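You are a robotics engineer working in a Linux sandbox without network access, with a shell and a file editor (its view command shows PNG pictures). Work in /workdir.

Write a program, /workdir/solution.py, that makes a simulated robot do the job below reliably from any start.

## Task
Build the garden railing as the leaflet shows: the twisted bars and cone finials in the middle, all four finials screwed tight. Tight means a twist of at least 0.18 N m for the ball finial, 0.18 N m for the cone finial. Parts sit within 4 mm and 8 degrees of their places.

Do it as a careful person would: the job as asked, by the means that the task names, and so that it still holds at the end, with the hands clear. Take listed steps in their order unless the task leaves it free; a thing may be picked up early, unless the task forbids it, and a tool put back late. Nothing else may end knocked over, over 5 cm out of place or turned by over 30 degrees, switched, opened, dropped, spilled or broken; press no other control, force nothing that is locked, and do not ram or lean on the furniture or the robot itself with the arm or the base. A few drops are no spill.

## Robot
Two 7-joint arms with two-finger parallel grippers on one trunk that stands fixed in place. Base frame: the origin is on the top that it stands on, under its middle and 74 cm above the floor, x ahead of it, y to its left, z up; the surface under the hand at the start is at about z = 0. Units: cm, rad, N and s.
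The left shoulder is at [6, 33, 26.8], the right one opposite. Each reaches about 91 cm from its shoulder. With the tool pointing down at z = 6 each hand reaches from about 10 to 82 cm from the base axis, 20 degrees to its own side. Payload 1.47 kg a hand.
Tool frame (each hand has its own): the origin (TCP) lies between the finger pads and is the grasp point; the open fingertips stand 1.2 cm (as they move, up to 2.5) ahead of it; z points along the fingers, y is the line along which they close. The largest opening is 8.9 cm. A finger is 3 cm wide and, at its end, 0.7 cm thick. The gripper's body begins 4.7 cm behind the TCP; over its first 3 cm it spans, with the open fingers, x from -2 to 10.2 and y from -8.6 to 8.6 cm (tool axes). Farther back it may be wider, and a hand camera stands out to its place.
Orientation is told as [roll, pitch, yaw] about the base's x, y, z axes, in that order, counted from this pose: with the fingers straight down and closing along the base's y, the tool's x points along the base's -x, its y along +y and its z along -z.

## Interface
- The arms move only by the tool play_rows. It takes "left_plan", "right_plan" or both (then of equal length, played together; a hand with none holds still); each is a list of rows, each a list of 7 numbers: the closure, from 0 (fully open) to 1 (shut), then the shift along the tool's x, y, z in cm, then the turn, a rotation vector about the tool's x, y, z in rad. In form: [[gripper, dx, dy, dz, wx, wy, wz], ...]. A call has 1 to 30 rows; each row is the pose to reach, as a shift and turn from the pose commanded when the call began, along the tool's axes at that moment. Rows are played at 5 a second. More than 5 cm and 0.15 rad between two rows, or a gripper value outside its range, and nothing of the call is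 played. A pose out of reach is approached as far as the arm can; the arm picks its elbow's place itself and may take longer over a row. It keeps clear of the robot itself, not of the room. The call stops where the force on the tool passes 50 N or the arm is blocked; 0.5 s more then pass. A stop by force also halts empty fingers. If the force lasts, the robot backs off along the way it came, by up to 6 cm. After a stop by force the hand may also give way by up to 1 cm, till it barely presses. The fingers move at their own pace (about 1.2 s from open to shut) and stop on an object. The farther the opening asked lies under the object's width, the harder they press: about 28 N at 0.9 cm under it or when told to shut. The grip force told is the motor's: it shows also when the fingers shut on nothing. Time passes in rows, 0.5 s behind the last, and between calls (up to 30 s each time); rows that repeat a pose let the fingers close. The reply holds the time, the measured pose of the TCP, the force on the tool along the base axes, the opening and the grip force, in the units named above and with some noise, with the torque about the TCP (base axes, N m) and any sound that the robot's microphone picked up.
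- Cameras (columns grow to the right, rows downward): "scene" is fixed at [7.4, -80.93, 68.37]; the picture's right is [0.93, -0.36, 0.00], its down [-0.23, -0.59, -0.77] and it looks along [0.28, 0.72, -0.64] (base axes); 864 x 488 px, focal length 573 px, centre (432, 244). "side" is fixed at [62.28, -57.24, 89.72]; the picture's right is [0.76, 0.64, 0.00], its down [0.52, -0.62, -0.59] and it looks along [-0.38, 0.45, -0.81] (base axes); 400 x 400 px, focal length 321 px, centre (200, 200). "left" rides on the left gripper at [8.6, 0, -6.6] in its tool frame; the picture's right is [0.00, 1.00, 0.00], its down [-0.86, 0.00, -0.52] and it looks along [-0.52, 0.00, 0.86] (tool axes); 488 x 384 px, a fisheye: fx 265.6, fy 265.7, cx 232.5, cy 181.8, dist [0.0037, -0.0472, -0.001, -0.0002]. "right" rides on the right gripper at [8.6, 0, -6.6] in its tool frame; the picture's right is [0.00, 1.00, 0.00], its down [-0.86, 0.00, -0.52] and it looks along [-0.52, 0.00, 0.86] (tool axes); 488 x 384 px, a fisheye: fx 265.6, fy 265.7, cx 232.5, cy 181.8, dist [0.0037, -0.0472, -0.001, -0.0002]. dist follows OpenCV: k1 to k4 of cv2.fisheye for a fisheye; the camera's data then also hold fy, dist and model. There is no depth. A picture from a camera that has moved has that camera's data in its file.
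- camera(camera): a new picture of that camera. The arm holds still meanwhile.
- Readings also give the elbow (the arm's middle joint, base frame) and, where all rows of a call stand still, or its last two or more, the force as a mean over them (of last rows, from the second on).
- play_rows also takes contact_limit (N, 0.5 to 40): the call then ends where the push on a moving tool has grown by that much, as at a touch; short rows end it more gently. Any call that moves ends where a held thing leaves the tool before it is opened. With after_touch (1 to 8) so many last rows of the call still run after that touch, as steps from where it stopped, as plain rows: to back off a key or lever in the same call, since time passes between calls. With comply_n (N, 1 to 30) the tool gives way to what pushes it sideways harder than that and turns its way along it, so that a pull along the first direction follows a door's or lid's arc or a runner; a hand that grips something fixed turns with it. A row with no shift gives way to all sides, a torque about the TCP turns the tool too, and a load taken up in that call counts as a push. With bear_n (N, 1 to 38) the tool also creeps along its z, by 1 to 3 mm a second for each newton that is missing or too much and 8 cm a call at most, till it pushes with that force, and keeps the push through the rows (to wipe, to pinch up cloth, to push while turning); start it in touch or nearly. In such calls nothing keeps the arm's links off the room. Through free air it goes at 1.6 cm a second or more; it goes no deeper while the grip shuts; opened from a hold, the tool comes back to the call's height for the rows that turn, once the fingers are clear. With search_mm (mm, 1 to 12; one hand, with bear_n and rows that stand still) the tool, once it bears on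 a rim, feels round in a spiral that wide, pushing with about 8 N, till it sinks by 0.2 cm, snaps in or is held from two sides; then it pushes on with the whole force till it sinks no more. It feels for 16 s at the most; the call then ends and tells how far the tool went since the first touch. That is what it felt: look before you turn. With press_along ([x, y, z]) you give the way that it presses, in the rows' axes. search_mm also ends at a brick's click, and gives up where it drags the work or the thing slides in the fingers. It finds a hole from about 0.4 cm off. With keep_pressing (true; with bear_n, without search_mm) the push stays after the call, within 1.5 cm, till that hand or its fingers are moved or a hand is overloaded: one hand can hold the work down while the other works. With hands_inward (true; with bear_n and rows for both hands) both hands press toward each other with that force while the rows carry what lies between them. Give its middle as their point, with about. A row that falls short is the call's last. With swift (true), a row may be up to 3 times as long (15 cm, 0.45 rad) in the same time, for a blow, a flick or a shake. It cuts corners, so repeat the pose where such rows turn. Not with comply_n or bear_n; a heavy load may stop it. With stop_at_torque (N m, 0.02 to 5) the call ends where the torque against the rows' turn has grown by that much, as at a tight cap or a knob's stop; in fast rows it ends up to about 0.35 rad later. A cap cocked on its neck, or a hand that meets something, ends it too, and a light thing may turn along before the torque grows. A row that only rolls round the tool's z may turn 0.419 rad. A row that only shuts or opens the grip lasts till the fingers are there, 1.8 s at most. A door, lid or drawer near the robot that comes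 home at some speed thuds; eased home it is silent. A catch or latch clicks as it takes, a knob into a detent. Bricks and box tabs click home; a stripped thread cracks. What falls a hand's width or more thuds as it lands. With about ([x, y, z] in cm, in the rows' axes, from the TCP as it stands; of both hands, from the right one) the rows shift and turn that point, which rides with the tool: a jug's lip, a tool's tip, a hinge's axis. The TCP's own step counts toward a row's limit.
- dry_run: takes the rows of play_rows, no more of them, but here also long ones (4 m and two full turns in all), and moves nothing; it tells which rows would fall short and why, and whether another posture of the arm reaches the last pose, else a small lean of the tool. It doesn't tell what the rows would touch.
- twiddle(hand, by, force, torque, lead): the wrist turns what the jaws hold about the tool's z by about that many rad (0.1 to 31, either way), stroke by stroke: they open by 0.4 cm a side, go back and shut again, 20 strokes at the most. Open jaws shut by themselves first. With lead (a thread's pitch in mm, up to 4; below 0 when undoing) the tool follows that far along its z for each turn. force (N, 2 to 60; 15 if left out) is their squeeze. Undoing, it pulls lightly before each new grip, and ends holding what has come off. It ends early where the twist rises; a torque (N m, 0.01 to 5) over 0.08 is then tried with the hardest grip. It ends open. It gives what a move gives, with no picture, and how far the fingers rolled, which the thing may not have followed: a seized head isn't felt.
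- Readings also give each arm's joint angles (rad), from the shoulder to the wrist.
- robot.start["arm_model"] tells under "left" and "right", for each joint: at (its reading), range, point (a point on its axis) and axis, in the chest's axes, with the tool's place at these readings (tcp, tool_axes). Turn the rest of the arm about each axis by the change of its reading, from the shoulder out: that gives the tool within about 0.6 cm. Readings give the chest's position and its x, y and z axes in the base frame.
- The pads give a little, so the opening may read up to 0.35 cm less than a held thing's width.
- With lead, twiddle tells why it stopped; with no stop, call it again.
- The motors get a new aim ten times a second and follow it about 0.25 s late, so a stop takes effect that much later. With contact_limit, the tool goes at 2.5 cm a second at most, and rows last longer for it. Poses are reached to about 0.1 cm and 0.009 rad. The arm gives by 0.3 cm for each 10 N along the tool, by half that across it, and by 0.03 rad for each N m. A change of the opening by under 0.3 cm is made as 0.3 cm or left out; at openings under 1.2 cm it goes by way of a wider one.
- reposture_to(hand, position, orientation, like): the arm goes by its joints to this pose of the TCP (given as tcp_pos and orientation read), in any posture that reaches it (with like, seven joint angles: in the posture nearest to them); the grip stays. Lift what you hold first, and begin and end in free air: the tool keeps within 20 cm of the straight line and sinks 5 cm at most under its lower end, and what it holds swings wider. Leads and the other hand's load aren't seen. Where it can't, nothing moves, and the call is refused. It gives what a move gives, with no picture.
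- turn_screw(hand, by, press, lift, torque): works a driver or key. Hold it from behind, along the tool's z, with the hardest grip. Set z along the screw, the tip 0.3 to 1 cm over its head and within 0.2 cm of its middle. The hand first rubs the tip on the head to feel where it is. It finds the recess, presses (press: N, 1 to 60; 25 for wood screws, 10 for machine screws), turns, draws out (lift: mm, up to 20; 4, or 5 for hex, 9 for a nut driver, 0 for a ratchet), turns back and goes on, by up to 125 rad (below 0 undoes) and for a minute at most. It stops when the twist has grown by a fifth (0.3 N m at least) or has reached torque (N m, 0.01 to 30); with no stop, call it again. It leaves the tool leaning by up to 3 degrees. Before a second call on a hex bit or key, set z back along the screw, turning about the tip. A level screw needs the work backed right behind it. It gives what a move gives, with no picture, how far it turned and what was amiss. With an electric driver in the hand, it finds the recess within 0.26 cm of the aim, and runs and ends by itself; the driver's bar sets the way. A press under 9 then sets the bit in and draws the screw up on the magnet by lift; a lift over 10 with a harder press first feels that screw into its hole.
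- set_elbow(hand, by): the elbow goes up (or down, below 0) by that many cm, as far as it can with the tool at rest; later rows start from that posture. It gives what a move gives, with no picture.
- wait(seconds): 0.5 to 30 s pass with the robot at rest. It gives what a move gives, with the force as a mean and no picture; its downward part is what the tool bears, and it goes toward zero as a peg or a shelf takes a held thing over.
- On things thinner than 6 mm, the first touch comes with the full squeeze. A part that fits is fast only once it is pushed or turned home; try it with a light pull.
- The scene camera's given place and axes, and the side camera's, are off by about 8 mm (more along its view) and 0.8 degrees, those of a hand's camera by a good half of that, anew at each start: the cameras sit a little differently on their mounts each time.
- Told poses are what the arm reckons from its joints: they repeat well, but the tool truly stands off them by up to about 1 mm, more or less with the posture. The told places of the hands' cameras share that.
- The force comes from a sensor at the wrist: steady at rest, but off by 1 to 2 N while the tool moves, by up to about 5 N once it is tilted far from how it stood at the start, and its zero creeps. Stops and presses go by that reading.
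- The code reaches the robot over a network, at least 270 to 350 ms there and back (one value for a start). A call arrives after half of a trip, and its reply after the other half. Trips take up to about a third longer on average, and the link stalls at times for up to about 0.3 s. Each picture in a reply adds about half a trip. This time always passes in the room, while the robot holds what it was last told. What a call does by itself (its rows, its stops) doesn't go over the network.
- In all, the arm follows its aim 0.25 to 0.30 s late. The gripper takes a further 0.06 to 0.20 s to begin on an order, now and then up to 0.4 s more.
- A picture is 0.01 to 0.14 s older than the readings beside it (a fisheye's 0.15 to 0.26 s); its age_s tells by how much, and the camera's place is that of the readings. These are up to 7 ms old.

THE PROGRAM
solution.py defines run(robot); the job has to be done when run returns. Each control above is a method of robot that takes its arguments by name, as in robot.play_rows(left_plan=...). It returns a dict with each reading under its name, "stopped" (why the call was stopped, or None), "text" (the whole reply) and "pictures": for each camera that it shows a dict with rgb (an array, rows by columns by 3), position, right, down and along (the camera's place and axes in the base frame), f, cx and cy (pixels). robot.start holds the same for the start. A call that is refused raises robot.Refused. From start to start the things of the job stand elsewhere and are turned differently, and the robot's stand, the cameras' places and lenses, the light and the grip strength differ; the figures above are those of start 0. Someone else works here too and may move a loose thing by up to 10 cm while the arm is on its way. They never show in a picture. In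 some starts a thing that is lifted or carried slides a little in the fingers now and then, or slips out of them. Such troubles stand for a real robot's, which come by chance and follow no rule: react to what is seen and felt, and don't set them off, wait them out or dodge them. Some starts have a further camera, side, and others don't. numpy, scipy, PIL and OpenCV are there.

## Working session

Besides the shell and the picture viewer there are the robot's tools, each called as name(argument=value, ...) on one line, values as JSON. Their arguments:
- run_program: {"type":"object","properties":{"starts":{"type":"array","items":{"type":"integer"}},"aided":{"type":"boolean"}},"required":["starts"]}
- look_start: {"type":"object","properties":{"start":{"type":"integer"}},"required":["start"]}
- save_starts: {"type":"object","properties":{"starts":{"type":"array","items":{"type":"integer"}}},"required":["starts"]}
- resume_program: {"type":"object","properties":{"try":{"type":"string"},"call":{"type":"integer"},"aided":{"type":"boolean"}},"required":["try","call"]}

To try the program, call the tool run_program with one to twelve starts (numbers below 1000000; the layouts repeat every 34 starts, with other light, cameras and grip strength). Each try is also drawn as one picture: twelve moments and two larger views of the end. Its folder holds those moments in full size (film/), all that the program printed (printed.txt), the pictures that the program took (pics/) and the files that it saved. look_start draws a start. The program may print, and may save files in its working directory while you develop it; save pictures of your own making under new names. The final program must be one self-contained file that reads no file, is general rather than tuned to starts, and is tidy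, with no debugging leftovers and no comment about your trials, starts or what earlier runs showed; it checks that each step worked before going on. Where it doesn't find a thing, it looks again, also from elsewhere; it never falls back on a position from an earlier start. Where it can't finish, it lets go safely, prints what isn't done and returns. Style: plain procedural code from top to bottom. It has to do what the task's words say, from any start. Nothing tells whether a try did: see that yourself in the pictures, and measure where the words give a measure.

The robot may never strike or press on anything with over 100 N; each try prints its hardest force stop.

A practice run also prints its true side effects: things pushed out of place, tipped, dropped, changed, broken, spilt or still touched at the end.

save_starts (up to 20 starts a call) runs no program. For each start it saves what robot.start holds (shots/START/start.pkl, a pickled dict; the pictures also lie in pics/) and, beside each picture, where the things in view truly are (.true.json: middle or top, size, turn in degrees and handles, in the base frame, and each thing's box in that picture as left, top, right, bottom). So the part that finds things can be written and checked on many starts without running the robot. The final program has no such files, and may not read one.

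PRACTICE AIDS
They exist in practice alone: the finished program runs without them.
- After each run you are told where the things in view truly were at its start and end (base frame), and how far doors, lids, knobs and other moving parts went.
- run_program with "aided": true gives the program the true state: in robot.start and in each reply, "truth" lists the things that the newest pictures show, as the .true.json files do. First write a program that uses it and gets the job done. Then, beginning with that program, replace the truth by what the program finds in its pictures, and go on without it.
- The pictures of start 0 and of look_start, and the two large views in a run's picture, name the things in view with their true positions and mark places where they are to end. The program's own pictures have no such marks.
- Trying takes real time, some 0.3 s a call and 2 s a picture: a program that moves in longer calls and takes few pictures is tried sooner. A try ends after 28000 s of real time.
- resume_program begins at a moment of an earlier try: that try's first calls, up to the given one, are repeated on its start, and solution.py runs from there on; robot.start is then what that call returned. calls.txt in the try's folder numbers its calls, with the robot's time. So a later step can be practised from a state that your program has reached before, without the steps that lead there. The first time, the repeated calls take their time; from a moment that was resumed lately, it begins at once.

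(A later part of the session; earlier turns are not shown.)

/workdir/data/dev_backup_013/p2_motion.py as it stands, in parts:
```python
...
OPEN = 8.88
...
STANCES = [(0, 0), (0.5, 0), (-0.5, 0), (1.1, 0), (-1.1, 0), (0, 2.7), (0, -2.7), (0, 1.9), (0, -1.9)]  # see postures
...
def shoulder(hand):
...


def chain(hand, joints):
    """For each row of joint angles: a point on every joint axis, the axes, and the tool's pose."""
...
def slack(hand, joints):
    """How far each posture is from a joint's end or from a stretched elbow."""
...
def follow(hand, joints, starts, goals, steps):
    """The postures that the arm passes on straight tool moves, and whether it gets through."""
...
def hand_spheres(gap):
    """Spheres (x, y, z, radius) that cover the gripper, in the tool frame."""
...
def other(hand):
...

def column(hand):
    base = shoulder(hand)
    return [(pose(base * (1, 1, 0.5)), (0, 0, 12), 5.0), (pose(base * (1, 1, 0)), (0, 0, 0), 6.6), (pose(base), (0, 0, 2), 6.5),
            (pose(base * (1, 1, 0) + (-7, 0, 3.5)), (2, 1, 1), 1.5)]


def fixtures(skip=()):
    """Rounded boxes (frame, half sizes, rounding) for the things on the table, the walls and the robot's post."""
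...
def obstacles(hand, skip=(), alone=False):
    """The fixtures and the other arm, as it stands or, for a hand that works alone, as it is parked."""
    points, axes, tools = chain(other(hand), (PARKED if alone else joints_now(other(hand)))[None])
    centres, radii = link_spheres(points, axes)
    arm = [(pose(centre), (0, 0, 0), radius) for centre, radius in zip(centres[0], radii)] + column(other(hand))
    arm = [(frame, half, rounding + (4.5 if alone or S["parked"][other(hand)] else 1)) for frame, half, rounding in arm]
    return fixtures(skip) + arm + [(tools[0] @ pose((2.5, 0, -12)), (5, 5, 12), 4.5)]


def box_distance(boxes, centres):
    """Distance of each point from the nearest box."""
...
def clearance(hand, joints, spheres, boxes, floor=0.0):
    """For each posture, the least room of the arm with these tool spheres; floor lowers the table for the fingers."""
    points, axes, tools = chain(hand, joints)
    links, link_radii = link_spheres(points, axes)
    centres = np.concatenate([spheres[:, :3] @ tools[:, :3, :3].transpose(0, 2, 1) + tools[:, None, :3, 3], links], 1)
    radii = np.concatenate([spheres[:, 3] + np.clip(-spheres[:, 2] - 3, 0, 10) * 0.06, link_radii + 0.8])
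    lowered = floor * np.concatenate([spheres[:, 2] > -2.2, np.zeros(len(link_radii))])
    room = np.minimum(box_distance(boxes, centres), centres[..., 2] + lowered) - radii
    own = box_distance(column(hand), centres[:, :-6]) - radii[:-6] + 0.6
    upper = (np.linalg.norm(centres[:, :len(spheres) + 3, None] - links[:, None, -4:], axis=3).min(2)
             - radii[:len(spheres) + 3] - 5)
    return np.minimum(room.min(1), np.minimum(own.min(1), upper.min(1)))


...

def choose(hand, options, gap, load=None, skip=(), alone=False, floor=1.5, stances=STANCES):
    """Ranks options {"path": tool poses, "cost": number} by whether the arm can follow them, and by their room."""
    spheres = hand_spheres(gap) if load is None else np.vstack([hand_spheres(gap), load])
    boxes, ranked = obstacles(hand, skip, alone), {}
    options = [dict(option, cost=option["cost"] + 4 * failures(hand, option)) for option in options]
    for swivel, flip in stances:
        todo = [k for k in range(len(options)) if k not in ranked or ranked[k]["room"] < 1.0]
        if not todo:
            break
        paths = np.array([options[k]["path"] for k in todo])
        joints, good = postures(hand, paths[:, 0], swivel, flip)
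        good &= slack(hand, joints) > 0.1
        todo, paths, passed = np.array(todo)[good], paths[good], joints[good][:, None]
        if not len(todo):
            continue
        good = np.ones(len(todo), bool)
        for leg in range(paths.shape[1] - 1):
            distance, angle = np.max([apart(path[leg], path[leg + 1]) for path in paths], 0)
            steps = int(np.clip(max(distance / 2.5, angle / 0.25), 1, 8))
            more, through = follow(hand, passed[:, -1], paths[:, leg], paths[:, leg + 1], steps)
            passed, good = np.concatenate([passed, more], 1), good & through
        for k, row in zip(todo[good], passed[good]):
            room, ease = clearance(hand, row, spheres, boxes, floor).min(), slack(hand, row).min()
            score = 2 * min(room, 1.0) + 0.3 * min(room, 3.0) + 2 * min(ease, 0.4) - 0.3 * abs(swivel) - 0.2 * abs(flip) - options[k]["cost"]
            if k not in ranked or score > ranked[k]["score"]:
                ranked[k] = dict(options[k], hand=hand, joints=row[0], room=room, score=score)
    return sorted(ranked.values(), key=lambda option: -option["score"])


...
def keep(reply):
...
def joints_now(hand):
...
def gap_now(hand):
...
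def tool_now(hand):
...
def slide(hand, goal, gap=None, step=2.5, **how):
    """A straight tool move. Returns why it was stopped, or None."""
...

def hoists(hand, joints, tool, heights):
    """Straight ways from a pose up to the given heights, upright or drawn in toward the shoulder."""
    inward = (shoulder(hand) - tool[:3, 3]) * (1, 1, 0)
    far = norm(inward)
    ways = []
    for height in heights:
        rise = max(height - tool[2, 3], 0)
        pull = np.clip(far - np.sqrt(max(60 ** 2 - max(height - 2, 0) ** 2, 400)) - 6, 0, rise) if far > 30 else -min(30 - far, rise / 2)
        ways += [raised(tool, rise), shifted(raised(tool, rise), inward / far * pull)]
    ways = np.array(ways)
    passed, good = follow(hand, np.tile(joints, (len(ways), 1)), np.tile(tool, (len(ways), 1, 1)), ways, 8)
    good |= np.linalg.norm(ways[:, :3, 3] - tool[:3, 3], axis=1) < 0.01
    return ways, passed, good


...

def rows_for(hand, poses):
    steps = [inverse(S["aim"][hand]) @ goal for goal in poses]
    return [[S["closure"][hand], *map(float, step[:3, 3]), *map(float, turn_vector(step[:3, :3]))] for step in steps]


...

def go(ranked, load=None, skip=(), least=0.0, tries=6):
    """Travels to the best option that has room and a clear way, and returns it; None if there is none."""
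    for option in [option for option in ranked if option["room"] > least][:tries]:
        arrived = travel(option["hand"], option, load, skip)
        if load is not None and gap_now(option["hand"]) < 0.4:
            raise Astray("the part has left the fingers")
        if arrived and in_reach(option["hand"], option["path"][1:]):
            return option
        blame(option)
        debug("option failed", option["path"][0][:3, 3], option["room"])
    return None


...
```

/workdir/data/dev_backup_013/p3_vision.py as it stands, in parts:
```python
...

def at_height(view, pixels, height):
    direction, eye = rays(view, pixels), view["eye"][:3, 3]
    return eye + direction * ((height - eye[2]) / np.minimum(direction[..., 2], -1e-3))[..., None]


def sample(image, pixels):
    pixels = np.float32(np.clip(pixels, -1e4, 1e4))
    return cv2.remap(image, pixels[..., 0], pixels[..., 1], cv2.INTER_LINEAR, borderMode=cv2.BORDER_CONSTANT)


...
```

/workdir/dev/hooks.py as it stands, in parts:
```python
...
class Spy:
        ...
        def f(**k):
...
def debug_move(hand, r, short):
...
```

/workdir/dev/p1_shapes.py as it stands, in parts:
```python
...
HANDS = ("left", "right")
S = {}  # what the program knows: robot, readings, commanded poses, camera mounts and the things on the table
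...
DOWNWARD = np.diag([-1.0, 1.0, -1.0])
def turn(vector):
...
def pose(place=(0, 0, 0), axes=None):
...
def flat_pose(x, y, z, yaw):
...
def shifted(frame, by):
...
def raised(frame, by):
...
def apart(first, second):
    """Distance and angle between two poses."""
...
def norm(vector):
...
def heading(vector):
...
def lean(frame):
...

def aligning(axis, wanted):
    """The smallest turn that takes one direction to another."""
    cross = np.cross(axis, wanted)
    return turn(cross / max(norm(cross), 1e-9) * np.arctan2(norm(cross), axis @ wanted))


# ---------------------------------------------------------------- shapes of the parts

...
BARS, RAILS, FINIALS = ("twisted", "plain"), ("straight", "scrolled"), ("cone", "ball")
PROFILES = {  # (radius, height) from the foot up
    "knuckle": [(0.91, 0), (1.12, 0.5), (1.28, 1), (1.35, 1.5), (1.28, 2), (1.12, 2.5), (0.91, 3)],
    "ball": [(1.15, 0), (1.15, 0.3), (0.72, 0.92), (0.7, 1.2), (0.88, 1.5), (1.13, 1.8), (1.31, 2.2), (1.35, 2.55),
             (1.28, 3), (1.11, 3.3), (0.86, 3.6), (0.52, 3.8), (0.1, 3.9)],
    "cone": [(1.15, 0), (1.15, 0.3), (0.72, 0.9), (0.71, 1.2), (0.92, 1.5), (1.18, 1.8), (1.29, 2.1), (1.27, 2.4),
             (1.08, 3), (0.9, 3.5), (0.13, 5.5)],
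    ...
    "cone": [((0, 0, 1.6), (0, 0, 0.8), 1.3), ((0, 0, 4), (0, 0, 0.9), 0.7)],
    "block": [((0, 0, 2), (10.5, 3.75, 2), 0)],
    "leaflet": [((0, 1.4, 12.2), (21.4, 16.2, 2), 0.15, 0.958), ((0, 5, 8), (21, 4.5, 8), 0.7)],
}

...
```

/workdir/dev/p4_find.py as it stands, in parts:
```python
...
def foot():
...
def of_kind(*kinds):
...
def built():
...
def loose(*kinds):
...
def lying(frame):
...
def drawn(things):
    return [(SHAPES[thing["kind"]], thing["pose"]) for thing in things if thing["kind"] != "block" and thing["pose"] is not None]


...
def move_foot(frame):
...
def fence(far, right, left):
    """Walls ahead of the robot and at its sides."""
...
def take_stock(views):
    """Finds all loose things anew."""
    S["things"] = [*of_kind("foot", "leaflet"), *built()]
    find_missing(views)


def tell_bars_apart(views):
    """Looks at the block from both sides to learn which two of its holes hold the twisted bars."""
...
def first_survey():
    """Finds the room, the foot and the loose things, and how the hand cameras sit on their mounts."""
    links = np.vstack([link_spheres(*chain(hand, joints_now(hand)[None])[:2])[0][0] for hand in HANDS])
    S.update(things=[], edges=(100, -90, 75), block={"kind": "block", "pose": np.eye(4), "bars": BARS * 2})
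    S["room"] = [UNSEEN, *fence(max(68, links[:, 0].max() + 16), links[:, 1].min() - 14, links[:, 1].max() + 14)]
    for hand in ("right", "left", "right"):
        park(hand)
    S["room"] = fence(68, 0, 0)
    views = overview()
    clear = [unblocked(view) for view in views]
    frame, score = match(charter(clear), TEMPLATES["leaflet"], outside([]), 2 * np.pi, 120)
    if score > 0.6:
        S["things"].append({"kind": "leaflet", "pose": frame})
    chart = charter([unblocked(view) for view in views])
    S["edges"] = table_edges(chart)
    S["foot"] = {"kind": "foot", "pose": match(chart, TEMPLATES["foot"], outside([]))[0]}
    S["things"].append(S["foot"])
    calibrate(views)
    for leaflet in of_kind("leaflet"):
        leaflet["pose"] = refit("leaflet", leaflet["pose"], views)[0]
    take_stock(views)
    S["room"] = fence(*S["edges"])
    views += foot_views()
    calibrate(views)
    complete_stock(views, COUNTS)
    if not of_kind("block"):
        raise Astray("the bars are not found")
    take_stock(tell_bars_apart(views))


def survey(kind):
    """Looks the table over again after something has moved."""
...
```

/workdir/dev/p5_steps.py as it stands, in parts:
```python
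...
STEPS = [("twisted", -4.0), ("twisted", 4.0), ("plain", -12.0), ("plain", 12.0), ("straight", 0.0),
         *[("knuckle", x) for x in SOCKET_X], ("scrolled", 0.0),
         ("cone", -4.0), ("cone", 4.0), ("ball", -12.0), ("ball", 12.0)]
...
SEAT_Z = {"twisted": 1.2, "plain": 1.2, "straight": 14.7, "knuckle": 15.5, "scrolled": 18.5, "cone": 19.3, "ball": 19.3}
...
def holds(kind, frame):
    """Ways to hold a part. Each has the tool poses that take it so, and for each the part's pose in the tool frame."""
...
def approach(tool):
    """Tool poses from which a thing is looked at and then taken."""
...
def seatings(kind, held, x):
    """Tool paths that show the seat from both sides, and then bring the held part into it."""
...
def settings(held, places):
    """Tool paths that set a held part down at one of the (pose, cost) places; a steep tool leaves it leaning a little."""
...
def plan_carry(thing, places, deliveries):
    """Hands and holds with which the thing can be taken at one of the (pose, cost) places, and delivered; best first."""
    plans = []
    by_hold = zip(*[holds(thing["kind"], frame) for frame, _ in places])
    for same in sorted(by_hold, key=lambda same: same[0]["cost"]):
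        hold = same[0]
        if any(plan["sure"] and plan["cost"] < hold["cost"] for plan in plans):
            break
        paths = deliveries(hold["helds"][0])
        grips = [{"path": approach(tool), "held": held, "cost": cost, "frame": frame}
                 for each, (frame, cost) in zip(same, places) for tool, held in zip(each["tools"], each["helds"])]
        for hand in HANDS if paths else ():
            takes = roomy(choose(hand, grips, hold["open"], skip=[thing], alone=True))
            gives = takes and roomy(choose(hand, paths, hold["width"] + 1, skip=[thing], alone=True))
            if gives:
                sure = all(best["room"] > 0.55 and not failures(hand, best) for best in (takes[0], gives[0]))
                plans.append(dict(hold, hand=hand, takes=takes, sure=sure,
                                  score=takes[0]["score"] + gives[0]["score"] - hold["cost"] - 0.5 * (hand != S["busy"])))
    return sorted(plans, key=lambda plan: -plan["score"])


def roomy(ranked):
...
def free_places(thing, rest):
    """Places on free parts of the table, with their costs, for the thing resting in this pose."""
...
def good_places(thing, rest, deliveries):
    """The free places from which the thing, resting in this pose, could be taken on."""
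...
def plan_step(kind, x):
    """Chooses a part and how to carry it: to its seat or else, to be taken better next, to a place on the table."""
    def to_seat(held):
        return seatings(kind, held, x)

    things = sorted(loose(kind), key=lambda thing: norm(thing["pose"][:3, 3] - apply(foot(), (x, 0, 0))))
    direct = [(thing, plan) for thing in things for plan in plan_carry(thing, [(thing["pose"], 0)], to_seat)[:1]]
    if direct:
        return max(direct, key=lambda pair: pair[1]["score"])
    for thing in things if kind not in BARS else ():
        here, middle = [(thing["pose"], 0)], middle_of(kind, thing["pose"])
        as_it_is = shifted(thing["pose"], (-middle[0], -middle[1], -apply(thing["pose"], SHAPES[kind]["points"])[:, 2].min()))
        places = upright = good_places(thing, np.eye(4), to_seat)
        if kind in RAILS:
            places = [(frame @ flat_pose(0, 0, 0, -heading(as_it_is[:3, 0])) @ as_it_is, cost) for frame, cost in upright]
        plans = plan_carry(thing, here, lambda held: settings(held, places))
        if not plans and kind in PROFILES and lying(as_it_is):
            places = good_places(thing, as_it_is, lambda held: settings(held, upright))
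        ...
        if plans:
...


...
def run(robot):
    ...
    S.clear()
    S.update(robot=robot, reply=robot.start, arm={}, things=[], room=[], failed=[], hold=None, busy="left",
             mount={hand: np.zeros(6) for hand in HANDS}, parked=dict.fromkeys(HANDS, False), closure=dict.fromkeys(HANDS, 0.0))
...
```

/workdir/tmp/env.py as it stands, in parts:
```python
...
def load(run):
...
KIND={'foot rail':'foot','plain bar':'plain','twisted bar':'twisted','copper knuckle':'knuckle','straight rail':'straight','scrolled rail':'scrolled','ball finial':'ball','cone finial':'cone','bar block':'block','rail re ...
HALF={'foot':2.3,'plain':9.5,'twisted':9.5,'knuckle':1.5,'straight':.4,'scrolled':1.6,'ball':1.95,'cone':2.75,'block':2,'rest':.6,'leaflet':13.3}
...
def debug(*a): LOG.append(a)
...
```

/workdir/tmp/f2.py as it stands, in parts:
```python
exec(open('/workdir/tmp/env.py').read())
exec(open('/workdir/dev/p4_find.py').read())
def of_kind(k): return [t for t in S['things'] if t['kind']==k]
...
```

```bash
cd /workdir; cp -r dev data/dev_backup_014; python3 - <<'E'
import re
p='dev/p2_motion.py'; s=open(p).read()
def rep(a,b,n=1):
    global s
    assert s.count(a)>=1,a
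    s=s.replace(a,b)
rep('''    arm = [(frame, half, rounding + (4.5 if alone or S["parked"][other(hand)] else 1)) for frame, half, rounding in arm]''',
'''    arm = [(frame, half, rounding + (6.7 if alone or S["parked"][other(hand)] else 1)) for frame, half, rounding in arm]''')
rep('''    own = box_distance(column(hand), centres[:, :-6]) - radii[:-6] + 0.6
''','''    own = box_distance(column(hand), centres[:, :-6]) - radii[:-6]
''')
rep('''    return [(pose(base * (1, 1, 0.5)), (0, 0, 12), 5.0), (pose(base * (1, 1, 0)), (0, 0, 0), 6.6), (pose(base), (0, 0, 2), 6.5),
            (pose(base * (1, 1, 0) + (-7, 0, 3.5)), (2, 1, 1), 1.5)]''',
'''    return [(pose(base * (1, 1, 0.2)), (0, 0, 5.3), 7.7), (pose(base * (1, 1, 0.7)), (0, 0, 9), 7.0),
            (pose(base * (1, 1, 0) + (-7, 0, 3.5)), (2, 1, 1), 1.5)]''')
rep('''def column(hand):
''','''def column(hand):
    """The arm's base, with the distance that the robot keeps from it.""" 
'''.replace('""" \n','"""\n'))
rep('''    arm = [(pose(centre), (0, 0, 0), radius) for centre, radius in zip(centres[0], radii)] + column(other(hand))
    arm = [(frame, half, rounding + (6.7 if alone or S["parked"][other(hand)] else 1)) for frame, half, rounding in arm]
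    return fixtures(skip) + arm + [(tools[0] @ pose((2.5, 0, -12)), (5, 5, 12), 4.5)]''',
'''    margin = 6.7 if alone or S["parked"][other(hand)] else 1
    arm = [(pose(centre), (0, 0, 0), radius + margin) for centre, radius in zip([*centres[0], shoulder(other(hand))], [*radii, 7])]
    arm += [(frame, half, rounding + 1.5) for frame, half, rounding in column(other(hand))]
    return fixtures(skip) + arm + [(tools[0] @ pose((2.5, 0, -12)), (5, 5, 12), 4.5)]''')
a=s.index('def hoists('); b=s.index('def rows_for(')
s=s[:a]+'''def hoists(hand, posture, tool, heights, spheres, boxes):
    """For each height a (tool pose, posture) that a straight and clear move up from this one leads to, or None."""
    inward = (shoulder(hand) - tool[:3, 3]) * (1, 1, 0)
    far, tops = norm(inward), []
    for height in heights:
        rise = max(height - tool[2, 3], 0)
        pull = np.clip(far - np.sqrt(max(60 ** 2 - max(height - 2, 0) ** 2, 400)) - 6, 0, rise) if far > 30 else -min(30 - far, rise)
        tops += [shifted(raised(tool, rise), inward / far * pull * share) for share in ((0, 0.5, 1) if far > 26 else (1, 0.5, 0))]
    tops = np.array(tops)
    passed, good = follow(hand, np.tile(posture, (len(tops), 1)), np.tile(tool, (len(tops), 1, 1)), tops, 8)
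    good |= np.linalg.norm(tops[:, :3, 3] - tool[:3, 3], axis=1) < 0.01
    room = clearance(hand, np.vstack([posture, *passed]), spheres, boxes)
    good &= room[1:].reshape(len(tops), -1).min(1) > min(room[0] - 0.2, 1.0)
    return [next(((tops[n], passed[n, -1]) for n in range(k, k + 3) if good[n]), None) for k in range(0, len(tops), 3)]


def swing_room(hand, postures, spheres, boxes):
    """The least room on joint moves through the postures; less of it is asked for close to a cramped first or last one."""
    passed = np.vstack([np.linspace(a, b, int(4 + 9 * abs(b - a).max())) for a, b in zip(postures, postures[1:])])
    room = clearance(hand, passed, spheres, boxes)
    excused = [0.8 - room[end] - 4 * abs(passed - passed[end]).max(1) for end in (0, -1)]
    return (room + np.maximum(np.maximum(*excused), 0)).min()


def route(hand, joints, goal, load, detour):
    """A clear way to a posture: up, across by the joints, down. Returns the top of the way up and the postures across, or None."""
    gap = max(gap_now(hand), OPEN * (1 - S["closure"][hand]))
    spheres = hand_spheres(gap) if load is None else np.vstack([hand_spheres(gap), load])
    boxes, start = obstacles(hand), S["aim"][hand]
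    heights = [h for h in range(8, 60, 4) if h > min(start[2, 3], goal[2, 3]) - 4]
    ends = zip(hoists(hand, joints_now(hand), start, heights, spheres, boxes), hoists(hand, joints, goal, heights, spheres, boxes))
    ways = [(up[0], [up[1], down[1]]) for up, down in ends if up and down]
    detours = []
    for top, (first, last) in [ways[k] for k in S["dice"].integers(len(ways), size=60)] if ways else ():
        via = (first + last) / 2 + S["dice"].normal(size=7) * (0.4, 0.4, 0.2, 0.4, 0.2, 0.4, 1.2)
        detours += [(top, [first, via, last])] * bool(slack(hand, via) > 0.1)
    best, least = None, 0.3
    for way in detours if detour else ways + detours:
        if least > (2.5 if detour or len(way[1]) == 2 else 1.0):
            break
        room = swing_room(hand, way[1], spheres, boxes)
        if room > least + 0.3:
            best, least = way, room
    return best


def swing(hand, joints):
    """Moves by the joints, in pieces so short that the robot takes the direct way. Returns whether it got there."""
    start = joints_now(hand)
    points, _, tools = chain(hand, np.linspace(start, joints, 9))
    places = tools[:, :3, 3]
    bulge = places - np.linspace(places[0], places[-1], 9)
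    if np.linalg.norm(bulge, axis=1).max() > 14 or bulge[:, 2].min() < -3.5:
        return swing(hand, (start + joints) / 2) and swing(hand, joints)
    angles = Rotation.from_matrix(tools[-1, :3, :3] @ DOWNWARD).as_euler("xyz")
    try:
        reply = keep(S["robot"].reposture_to(hand=hand, position=places[-1].tolist(), orientation=angles.tolist(), like=joints.tolist()))
    except S["robot"].Refused:
        debug("refused", start.round(1), joints.round(1))
        return False
    S["aim"][hand] = tool_now(hand) if reply["stopped"] else tools[-1]
    debug_move(hand, reply, False)
    return not reply["stopped"] and np.linalg.norm(chain(hand, joints_now(hand)[None])[0][0] - points[-1], axis=1).max() < 7


def travel(hand, option, load=None):
    """Takes the hand to the first pose of a ranked option. Returns whether it got there."""
    goal = option["path"][0]
    for attempt in range(3):
        way = route(hand, option["joints"], goal, load, attempt > 0)
        if way is None or load is not None and gap_now(hand) < 0.4:
            debug("no route")
            return False
        top, postures = way
        if len(postures) > 2: debug("detour", attempt)
        S["parked"][hand] = False
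        if apart(top, S["aim"][hand])[0] > 0.3 and slide(hand, top, step=4):
            continue
        if all(swing(hand, posture) for posture in postures[1:]):
            return apart(S["aim"][hand], goal)[0] < 0.15 or not slide(hand, goal, step=4)
    return False


'''+s[b:]
rep('''def go(ranked, load=None, skip=(), least=0.0, tries=6):''','''def go(ranked, load=None, least=0.0, tries=6):''')
rep('''travel(option["hand"], option, load, skip)''','''travel(option["hand"], option, load)''')
rep('''def choose(hand, options, gap, load=None, skip=(), alone=False, floor=1.5, stances=STANCES):''','''def choose(hand, options, gap, skip=(), alone=False, floor=1.5, stances=STANCES):''')
rep('''    spheres = hand_spheres(gap) if load is None else np.vstack([hand_spheres(gap), load])
    boxes, ranked = obstacles(hand, skip, alone), {}''','''    spheres, boxes, ranked = hand_spheres(gap), obstacles(hand, skip, alone), {}''')
open(p,'w').write(s)

p='dev/p1_shapes.py'; s=open(p).read()
rep('''    "block": [((0, 0, 2), (10.5, 3.75, 2), 0)],
''','''    "block": [((0, 0, 2), (10.5, 3.75, 2), 0)],
    "rest": [((0, 0, 0.6), (8.6, 8.2, 0.6), 0)],
''')
a=s.index('def aligning('); b=s.index('# ---------------------------------------------------------------- shapes of the parts')
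s=s[:a]+s[b:]
open(p,'w').write(s)

p='dev/p3_vision.py'; s=open(p).read()
a=s.index('def at_height('); b=s.index('def sample(')
s=s[:a]+s[b:]
open(p,'w').write(s)

p='dev/p4_find.py'; s=open(p).read()
rep('''if thing["kind"] != "block" and thing["pose"] is not None]''','''
            if thing["kind"] not in ("block", "rest") and thing["pose"] is not None]''')
rep('''for thing in things 
''','''for thing in things
''')
rep('''[*of_kind("foot", "leaflet"), *built()]''','''[*of_kind("foot", "leaflet", "rest"), *built()]''')
rep('''    take_stock(tell_bars_apart(views))
''','''    take_stock(tell_bars_apart(views))
    S["things"] += [{"kind": "rest", "pose": flat_pose(*rail["pose"][:2, 3], 0, heading(rail["pose"][:3, 0]))}
                    for rail in of_kind("straight") if rail["pose"][2, 3] > 0.6]
''')
open(p,'w').write(s)

p='dev/p5_steps.py'; s=open(p).read()
rep('''hold["open"], skip=[thing], alone=True))''','''hold["open"], skip=[thing, *of_kind("rest")], alone=True))''')
rep('''hold=None, busy="left",''','''hold=None, busy="left", dice=np.random.default_rng(0),''')
open(p,'w').write(s)
E
cat > tmp/plan_all.py <<'E'
exec(open('/workdir/tmp/env.py').read())
T=pickle.load(open('/workdir/data/truth2.pkl','rb')); S0=pickle.load(open('/workdir/data/S_012_start136.pkl','rb'))
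if sys.argv[1]=='noflip': del STANCES[5:]
def true_pose(t):
    k=KIND[t['name']]; y=np.radians(t['yaw']); R=turn((0,0,y))@turn((np.radians(t['tilt']),0,0))
    if k=='scrolled' and t['tilt']<10: R=turn((0,0,y))
    if k=='leaflet':
        R=turn((0,0,y)); R=R if R[:2,1]@np.array(t['centre'][:2])>0 else turn((0,0,y+np.pi))
    return pose(np.array(t['centre'])-R[:,2]*HALF[k],R)
def setup(s):
    S.clear(); S.update(S0,failed=[],dice=np.random.default_rng(0),parked=dict.fromkeys(HANDS,True),busy='left',closure=dict.fromkeys(HANDS,0.))
    S['things']=[{'kind':KIND[t['name']],'pose':true_pose(t)} for t in T[s] if t['name'] not in('rail rest','bar block')]
    for t in loose(*PROFILES):
        if not lying(t['pose']): t['pose'][2,3]=0
    bars=np.array([t['pose'][:3,3] for t in loose(*BARS)]); far=max(bars,key=lambda b:norm(b-bars.mean(0)))
    S['things'].append({'kind':'block','pose':flat_pose(*bars.mean(0)[:2],0,heading(far-bars.mean(0)))})
    r=of_kind('straight')[0]; S['things'].append({'kind':'rest','pose':flat_pose(*r['pose'][:2,3],0,heading(r['pose'][:3,0]))})
    S['foot']=of_kind('foot')[0]; P=np.array([t['centre'] for t in T[s]])
    S['edges']=(max(75,P[:,0].max()+12),P[:,1].min()-18,P[:,1].max()+12); S['room']=fence(*S['edges'])
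if __name__=='__main__' and len(sys.argv)>2:
  for s in eval(sys.argv[2]):
    setup(s); out=[]; t0=time.time()
    for kind,x in STEPS:
        o=''
        try:
            for _ in range(4):
                thing,plan=plan_step(kind,x); tk=plan['takes'][0]; o+=f"{plan['hand'][0]}{'%.1f'%tk['room']*bool(tk['room']<.8)}{'t'*int(plan['cost'])}{'F'*bool(abs(tk['joints'][4])>1.7)}"
                if 'places' not in plan: break
                opt=roomy(choose(plan['hand'],settings(plan['takes'][0]['held'],plan['places']),plan['width']+1,skip=[thing],alone=True))[0]
                fr=opt['frame']; thing['pose']=flat_pose(*fr[:2, 3], 0, heading(fr[:3, 0])) if kind in RAILS else fr; o+='>' if lean(fr)>.2 else '^'
        except Stuck as e: thing=loose(kind)[0]; o+='NONE'+str(thing['pose'][:2,3].round())
        out.append(o+' |'*((kind,x) in [STEPS[k] for k in (3,4,8,9,11)])); thing['seat']=flat_pose(x,0,SEAT_Z[kind],0); move_foot(foot())
    print(s,' '.join(out),round(time.time()-t0),flush=True)
E
export OMP_NUM_THREADS=1 OPENBLAS_NUM_THREADS=1; (python3 tmp/plan_all.py noflip 'range(0,17)' > tmp/p1.txt 2>&1 &  python3 tmp/plan_all.py noflip 'range(17,34)' > tmp/p2.txt 2>&1; wait); cat tmp/p1.txt tmp/p2.txt
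```

```text
0 l l l l | l | l l lt rt | r | l^r l^l | l^r NONE[28. 45.] 23
1 l l l rt | r | l r l0.8t rt | r | NONE[18. 36.] NONE[28. 11.] | r0.3 ltt^r 24
2 l l l l | r | l r r r | r | ltt^r NONE[25. 15.] | ltt^r NONE[12. 16.] 37
3 l l l r | r | l r ltt r0.5tt | r | lt^r0.8 NONE[31. 34.] | l^l l0.3^r 24
4 l l l r | r | l r r rt | r | NONE[25. 31.] NONE[27. 13.] | r l^r 18
5 l l l l | l | l l rt r0.3tt | l0.2 | l0.5^l l0.0^l | l0.7t^l NONE[11. 16.] 29
6 l l l l | r | r lt rt rtt | r>l | l0.4^l NONE[14. 26.] | l l^r 16
7 rt r r l | r | r r r r | r | l^r NONE[18. 25.] | r r 8
8 r l r l | r | r r lt rtt | l | ltt^l NONE[25. 15.] | rt^r0.8 ltt^r 22
9 l l l l | r | l r lt r0.7t | r | ltt^l NONE[14. 13.] | l0.2tt^l NONE[21. 17.] 25
10 l l l l | l | r l rt rtt | r | NONE[17. 31.] NONE[5. 9.] | l^r NONE[22. 22.] 30
11 l l l l | r | r r l0.5 rtt | r | l^l l^l | r l^l 14
12 l l l l | l0.2 | l lt rt rtt | r | NONE[24. 39.] NONE[16.  9.] | r rt^r 19
13 l l l l | r | l r rt rtt | r | NONE[30. 40.] NONE[26. 17.] | rtt^l NONE[18. 12.] 32
14 l l l l | r | l r rt ltt | r | NONE[27. 42.] NONE[13.  3.] | r NONE[17. 19.] 22
15 l l r l | r | r r rt r0.8tt | r | NONE[18. 29.] NONE[20. 12.] | r r 18
16 l l l l | r | l r r r | r | l0.1^r NONE[18.  3.] | l^r l^l 18
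17 r rt lt rt | l | l l lt lt | NONE[ 7. 17.] | l NONE[56. -4.] | rt^l l^l 20
18 l l l r | r | l r r r0.3tt | r | l rt^l | l0.6^l NONE[33. 32.] 23
19 l l l l | r | l r lt rt | r | r l0.6t^l | l0.1^l ltt^r 18
20 l l l l | l | l r rt ltt | l | l NONE[29. 10.] | r0.6 NONE[38. 31.] 20
21 l l l l | r | l rt rt r0.4tt | r | ltt^l NONE[17. -1.] | r0.3 l^l 23
22 l r l r | r | r r rt r0.1tt | r | l^l NONE[19. 24.] | r l0.7tt^r 16
23 l l r l | r | r r l rtt | r | l^l NONE[21. 27.] | l^l NONE[16. 10.] 25
24 l l l l | r | l r rt ltt | r | r0.5 NONE[ 6. 11.] | l^r rt^r 17
25 l l l l | l | l l l l0.2t | l>l | l l | l lt^l 15
26 l l l r | r | l r rt rtt | r | ltt^l NONE[23. 10.] | l l0.4tt^l 17
27 l lt l r | l | r r r rt | l | lt^l NONE[30. 16.] | r r 12
28 l l l l | l | l lt lt rtt | r | r0.2^l NONE[23. 20.] | ltt^r lt^l 19
29 l l l r | r | l l r r | r | ltt^l NONE[21.  2.] | l l0.6 13
30 l l l r | r | rt rt r0.7t rtt | r | NONE[23. 33.] NONE[21. 11.] | l^l l^r 21
31 l l r l | l | r r lt rt | l | NONE[18. 37.] NONE[27. 28.] | ltt^r NONE[13. 23.] 29
32 l l l l | l | l lt rt l0.5t | r0.8 | l0.7tt^r NONE[22. 47.] | l ltt^r 17
33 l l l l | r | r r rt r0.6tt | r | l^l NONE[24.  5.] | l NONE[12.  8.] 21
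```

```bash
cd /workdir; export OMP_NUM_THREADS=1 OPENBLAS_NUM_THREADS=1; (python3 tmp/plan_all.py flip 'range(0,6)' > tmp/p1.txt 2>&1 &  python3 tmp/plan_test.py 012_start136 012_start137 012_start138 012_start140 > tmp/p2.txt 2>&1; wait); cat tmp/p1.txt tmp/p2.txt; python3 - <<'E'
import pickle
for s in (136,137,138,139,140,141,142,144,145,153,157,158):
    S=pickle.load(open(f'/workdir/data/S_012_start{s}.pkl','rb')); print(s%34,[float(e) for e in S['edges']],end=' ')
T=pickle.load(open('/workdir/data/truth2.pkl','rb')); print()
print([(t['name'][:3],t['centre'][:2],t['yaw'],t['tilt']) for t in T[1] if 'bar' not in t['name'] and 'knu' not in t['name']])
S=pickle.load(open(f'/workdir/data/S_012_start137.pkl','rb')); print([(t['kind'],t['pose'][:3,3].round(1),t['pose'][:3,2].round(1)) for t in S['things'] if t['kind'] in ('cone','leaflet')])
E
```

```text
0 l l l l | l | l l rF rF | r | l^r l^l | l^r lF^lF 20
1 l l l l | r | l r rF rF | r | NONE[18. 36.] NONE[28. 11.] | lF rttF^l 25
2 l l l l | r | l r r r | rF | ltt^r NONE[25. 15.] | ltF^r NONE[12. 16.] 50
3 l l l r | r | l r rF r0.5tt | r | lF NONE[31. 34.] | l^l l0.3^r 27
4 l l l r | r | l r r rt | r | NONE[25. 31.] NONE[27. 13.] | r l^r 30
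5 l l l l | l | l l rF r0.3tt | l0.2 | l0.5^l l0.0^l | l0.3F NONE[11. 16.] 33
136 tw:l3.4 tw:l3.0 pl:l3.3 pl:l10.5 st:l2.3 kn:l2.1 kn:l1.9 kn:r2.1 kn:r2.1 sc:r1.8 co:l0.5^r2.7 co:l0.9^l2.7 ba:l1.3^r2.4 ba:l1.7^l3.6 17
137 tw:l3.0 tw:l3.0 pl:l6.2 pl:l10.5 st:r2.2 kn:l1.1 kn:r2.1 kn:r2.1 kn:r2.1 sc:r1.9 co:l0.1^l2.7 co:l1.5tt>l1.8^l2.7 ba:l3.6 ba:l1.5tt^r1.5 21
138 tw:l3.0 tw:l3.0 pl:l6.2 pl:l10.5 st:r2.2 kn:l2.1 kn:r2.1 kn:r1.5 kn:r2.1 sc:r1.8 co:l1.4>r1.3^l2.7 co:l0.8t^l2.7 ba:l0.2tt^l3.6 ba:l1.5t^l3.6 27
140 tw:l3.3 tw:l3.0 pl:r6.3 pl:l10.5 st:r1.7 kn:r2.1 kn:r2.1 kn:r1.6 kn:l0.9t sc:r2.1 co:l1.9>l1.9>l1.1^l2.7 co:l0.7^l2.7 ba:r1.4 ba:l1.9^l3.0 28
0 [78.0, -68.5, 73.0] 1 [77.5, -78.0, 62.5] 2 [78.5, -78.0, 62.5] 3 [77.5, -82.0, 57.5] 4 [73.0, -83.0, 58.5] 5 [78.0, -78.0, 63.0] 6 [78.5, -88.0, 53.5] 8 [78.0, -77.5, 63.0] 9 [78.0, -77.5, 63.5] 17 [100.0, -49.5, 41.0] 21 [72.5, -82.5, 57.5] 22 [78.0, -88.5, 53.5] 
[('foo', [27.6, -2.4], 165.0, 0), ('str', [39.1, -35.0], -97.0, 0), ('scr', [48.0, -45.6], 96.0, 0), ('bal', [16.1, 14.7], 28.0, 87), ('con', [18.9, 33.3], 23.0, 101), ('con', [27.2, 13.6], -164.0, 101), ('bal', [24.7, 27.9], -68.0, 0), ('rai', [63.4, -7.9], -88.0, 0), ('rai', [42.3, -35.4], -97.0, 0)]
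[('leaflet', array([62.5, -8. ,  0. ]), array([0., 0., 1.])), ('cone', array([17.8, 35.8,  1.7]), array([ 0.4, -0.9, -0.2])), ('cone', array([27.9, 11. ,  1.7]), array([-0.3,  0.9, -0.2]))]
```

```bash
cd /workdir; cat > tmp/t12.py <<'E'
import sys; sys.argv=['x','noflip']
exec(open('/workdir/tmp/plan_all.py').read())
import io
ims=[]
for s in (1,4,13,16):
    setup(s)
    for kind,x in STEPS[:10]:
        t=loose(kind)[0]; t['seat']=flat_pose(x,0,SEAT_Z[kind],0); move_foot(foot())
    th=loose('cone')[0]; to_seat=lambda held: seatings('cone',held,-4)
    fp=free_places(th,np.eye(4)); gp=good_places(th,np.eye(4),to_seat)
    print(s,S['edges'],th['pose'][:3,3],'free',[tuple(f[:2,3].round()) for f,c in fp[::12]],'good',[tuple(f[:2,3].round()) for f,c in gp[::12]])
    for h in holds('cone',th['pose'])[:8]:
        paths=settings(h['helds'][0],gp); 
        print('  ',round(h['helds'][0][2,2],2),len(paths),[(round(max([o['room'] for o in choose(hd,[{'path':approach(h['tools'][0]),'cost':0}],h['open'],skip=[th],alone=True)],default=-9),1), round(max([o['room'] for o in choose(hd,paths,3.6,skip=[th],alone=True)],default=-9),1) if paths else None) for hd in HANDS])
E
python3 tmp/t12.py | sed 's/np.float[0-9]*//g; s/[()]//g'
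```

```text
1 75.4, -65.5, 45.3 [17.845 35.785  1.725] free [22.0, -16.0, 38.0, 8.0, 34.0, 32.0, 62.0, 28.0, 18.0, 24.0, 54.0, 20.0, 22.0, 8.0] good [22.0, -16.0, 38.0, 8.0, 34.0, 32.0, 62.0, 28.0, 54.0, 20.0, 22.0, 8.0]
   0.19 0 [-9, None, -7.8, None]
   0.19 0 [-9, None, -7.8, None]
   -0.21 0 [-23.8, None, -2.1, None]
   -0.36 72 [-1.2, 0.8, -1.5, 0.8]
   -0.3 0 [-23.2, None, -2.6, None]
   -0.69 0 [-9, None, -0.3, None]
   -0.76 0 [-0.1, None, -0.1, None]
   -0.82 72 [-0.9, 1.9, -0.9, 1.9]
4 75, -74.0, 45.1 [24.535 31.032  1.725] free [46.0, 32.0, 34.0, 32.0, 58.0, 32.0, 38.0, -16.0, 14.0, 20.0, 14.0, -8.0, 54.0, 20.0] good [46.0, 32.0, 34.0, 32.0, 58.0, 32.0, 38.0, -16.0, 14.0, -8.0, 54.0, 20.0]
   0.19 0 [-9, None, -3.6, None]
   0.19 0 [-9, None, -3.6, None]
   -0.21 0 [-9, None, -9, None]
   -0.36 72 [-9, 0.8, -9, 0.8]
   -0.3 0 [-9, None, -9, None]
   -0.69 0 [-9, None, -9, None]
   -0.76 0 [-9, None, -9, None]
   -0.82 72 [-9, 1.9, -9, 1.9]
13 75, -76.3, 52.0 [29.979 40.329  1.725] free [46.0, 38.0, 30.0, 42.0, 58.0, 38.0, 58.0, 10.0, 62.0, 26.0, 34.0, 22.0, 54.0, -14.0] good [46.0, 38.0, 30.0, 42.0, 58.0, 38.0, 58.0, 10.0, 62.0, 26.0, 34.0, 22.0, 54.0, -14.0]
   0.19 0 [-1.1, None, -9, None]
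   0.19 0 [-1.1, None, -9, None]
   -0.21 0 [-9, None, -9, None]
   -0.36 84 [-9, 0.8, -14.3, 0.8]
   -0.3 0 [-9, None, -14.6, None]
   -0.69 0 [-9, None, -15.9, None]
   -0.76 0 [-9, None, -15.6, None]
   -0.82 84 [-9, 1.9, -14.0, 1.9]
16 75, -87.1, 33.8 [13.394 11.798  1.725] free [14.0, 15.0, 26.0, 11.0, 54.0, -17.0, 54.0, -5.0, 26.0, -25.0, 58.0, 7.0, 62.0, 19.0] good [14.0, 15.0, 26.0, 11.0, 54.0, -17.0, 54.0, -5.0, 26.0, -25.0, 58.0, 7.0, 62.0, 19.0]
   0.19 0 [1.3, None, 1.5, None]
   0.19 0 [1.3, None, -1.2, None]
   -0.21 0 [1.6, None, -2.7, None]
   -0.36 84 [0.1, 0.8, -9, 0.8]
   -0.3 0 [-9, None, -9, None]
   -0.69 0 [-5.4, None, -5.8, None]
   -0.76 0 [-5.3, None, -6.8, None]
   -0.82 84 [-5.9, 1.9, -9, 1.9]
```

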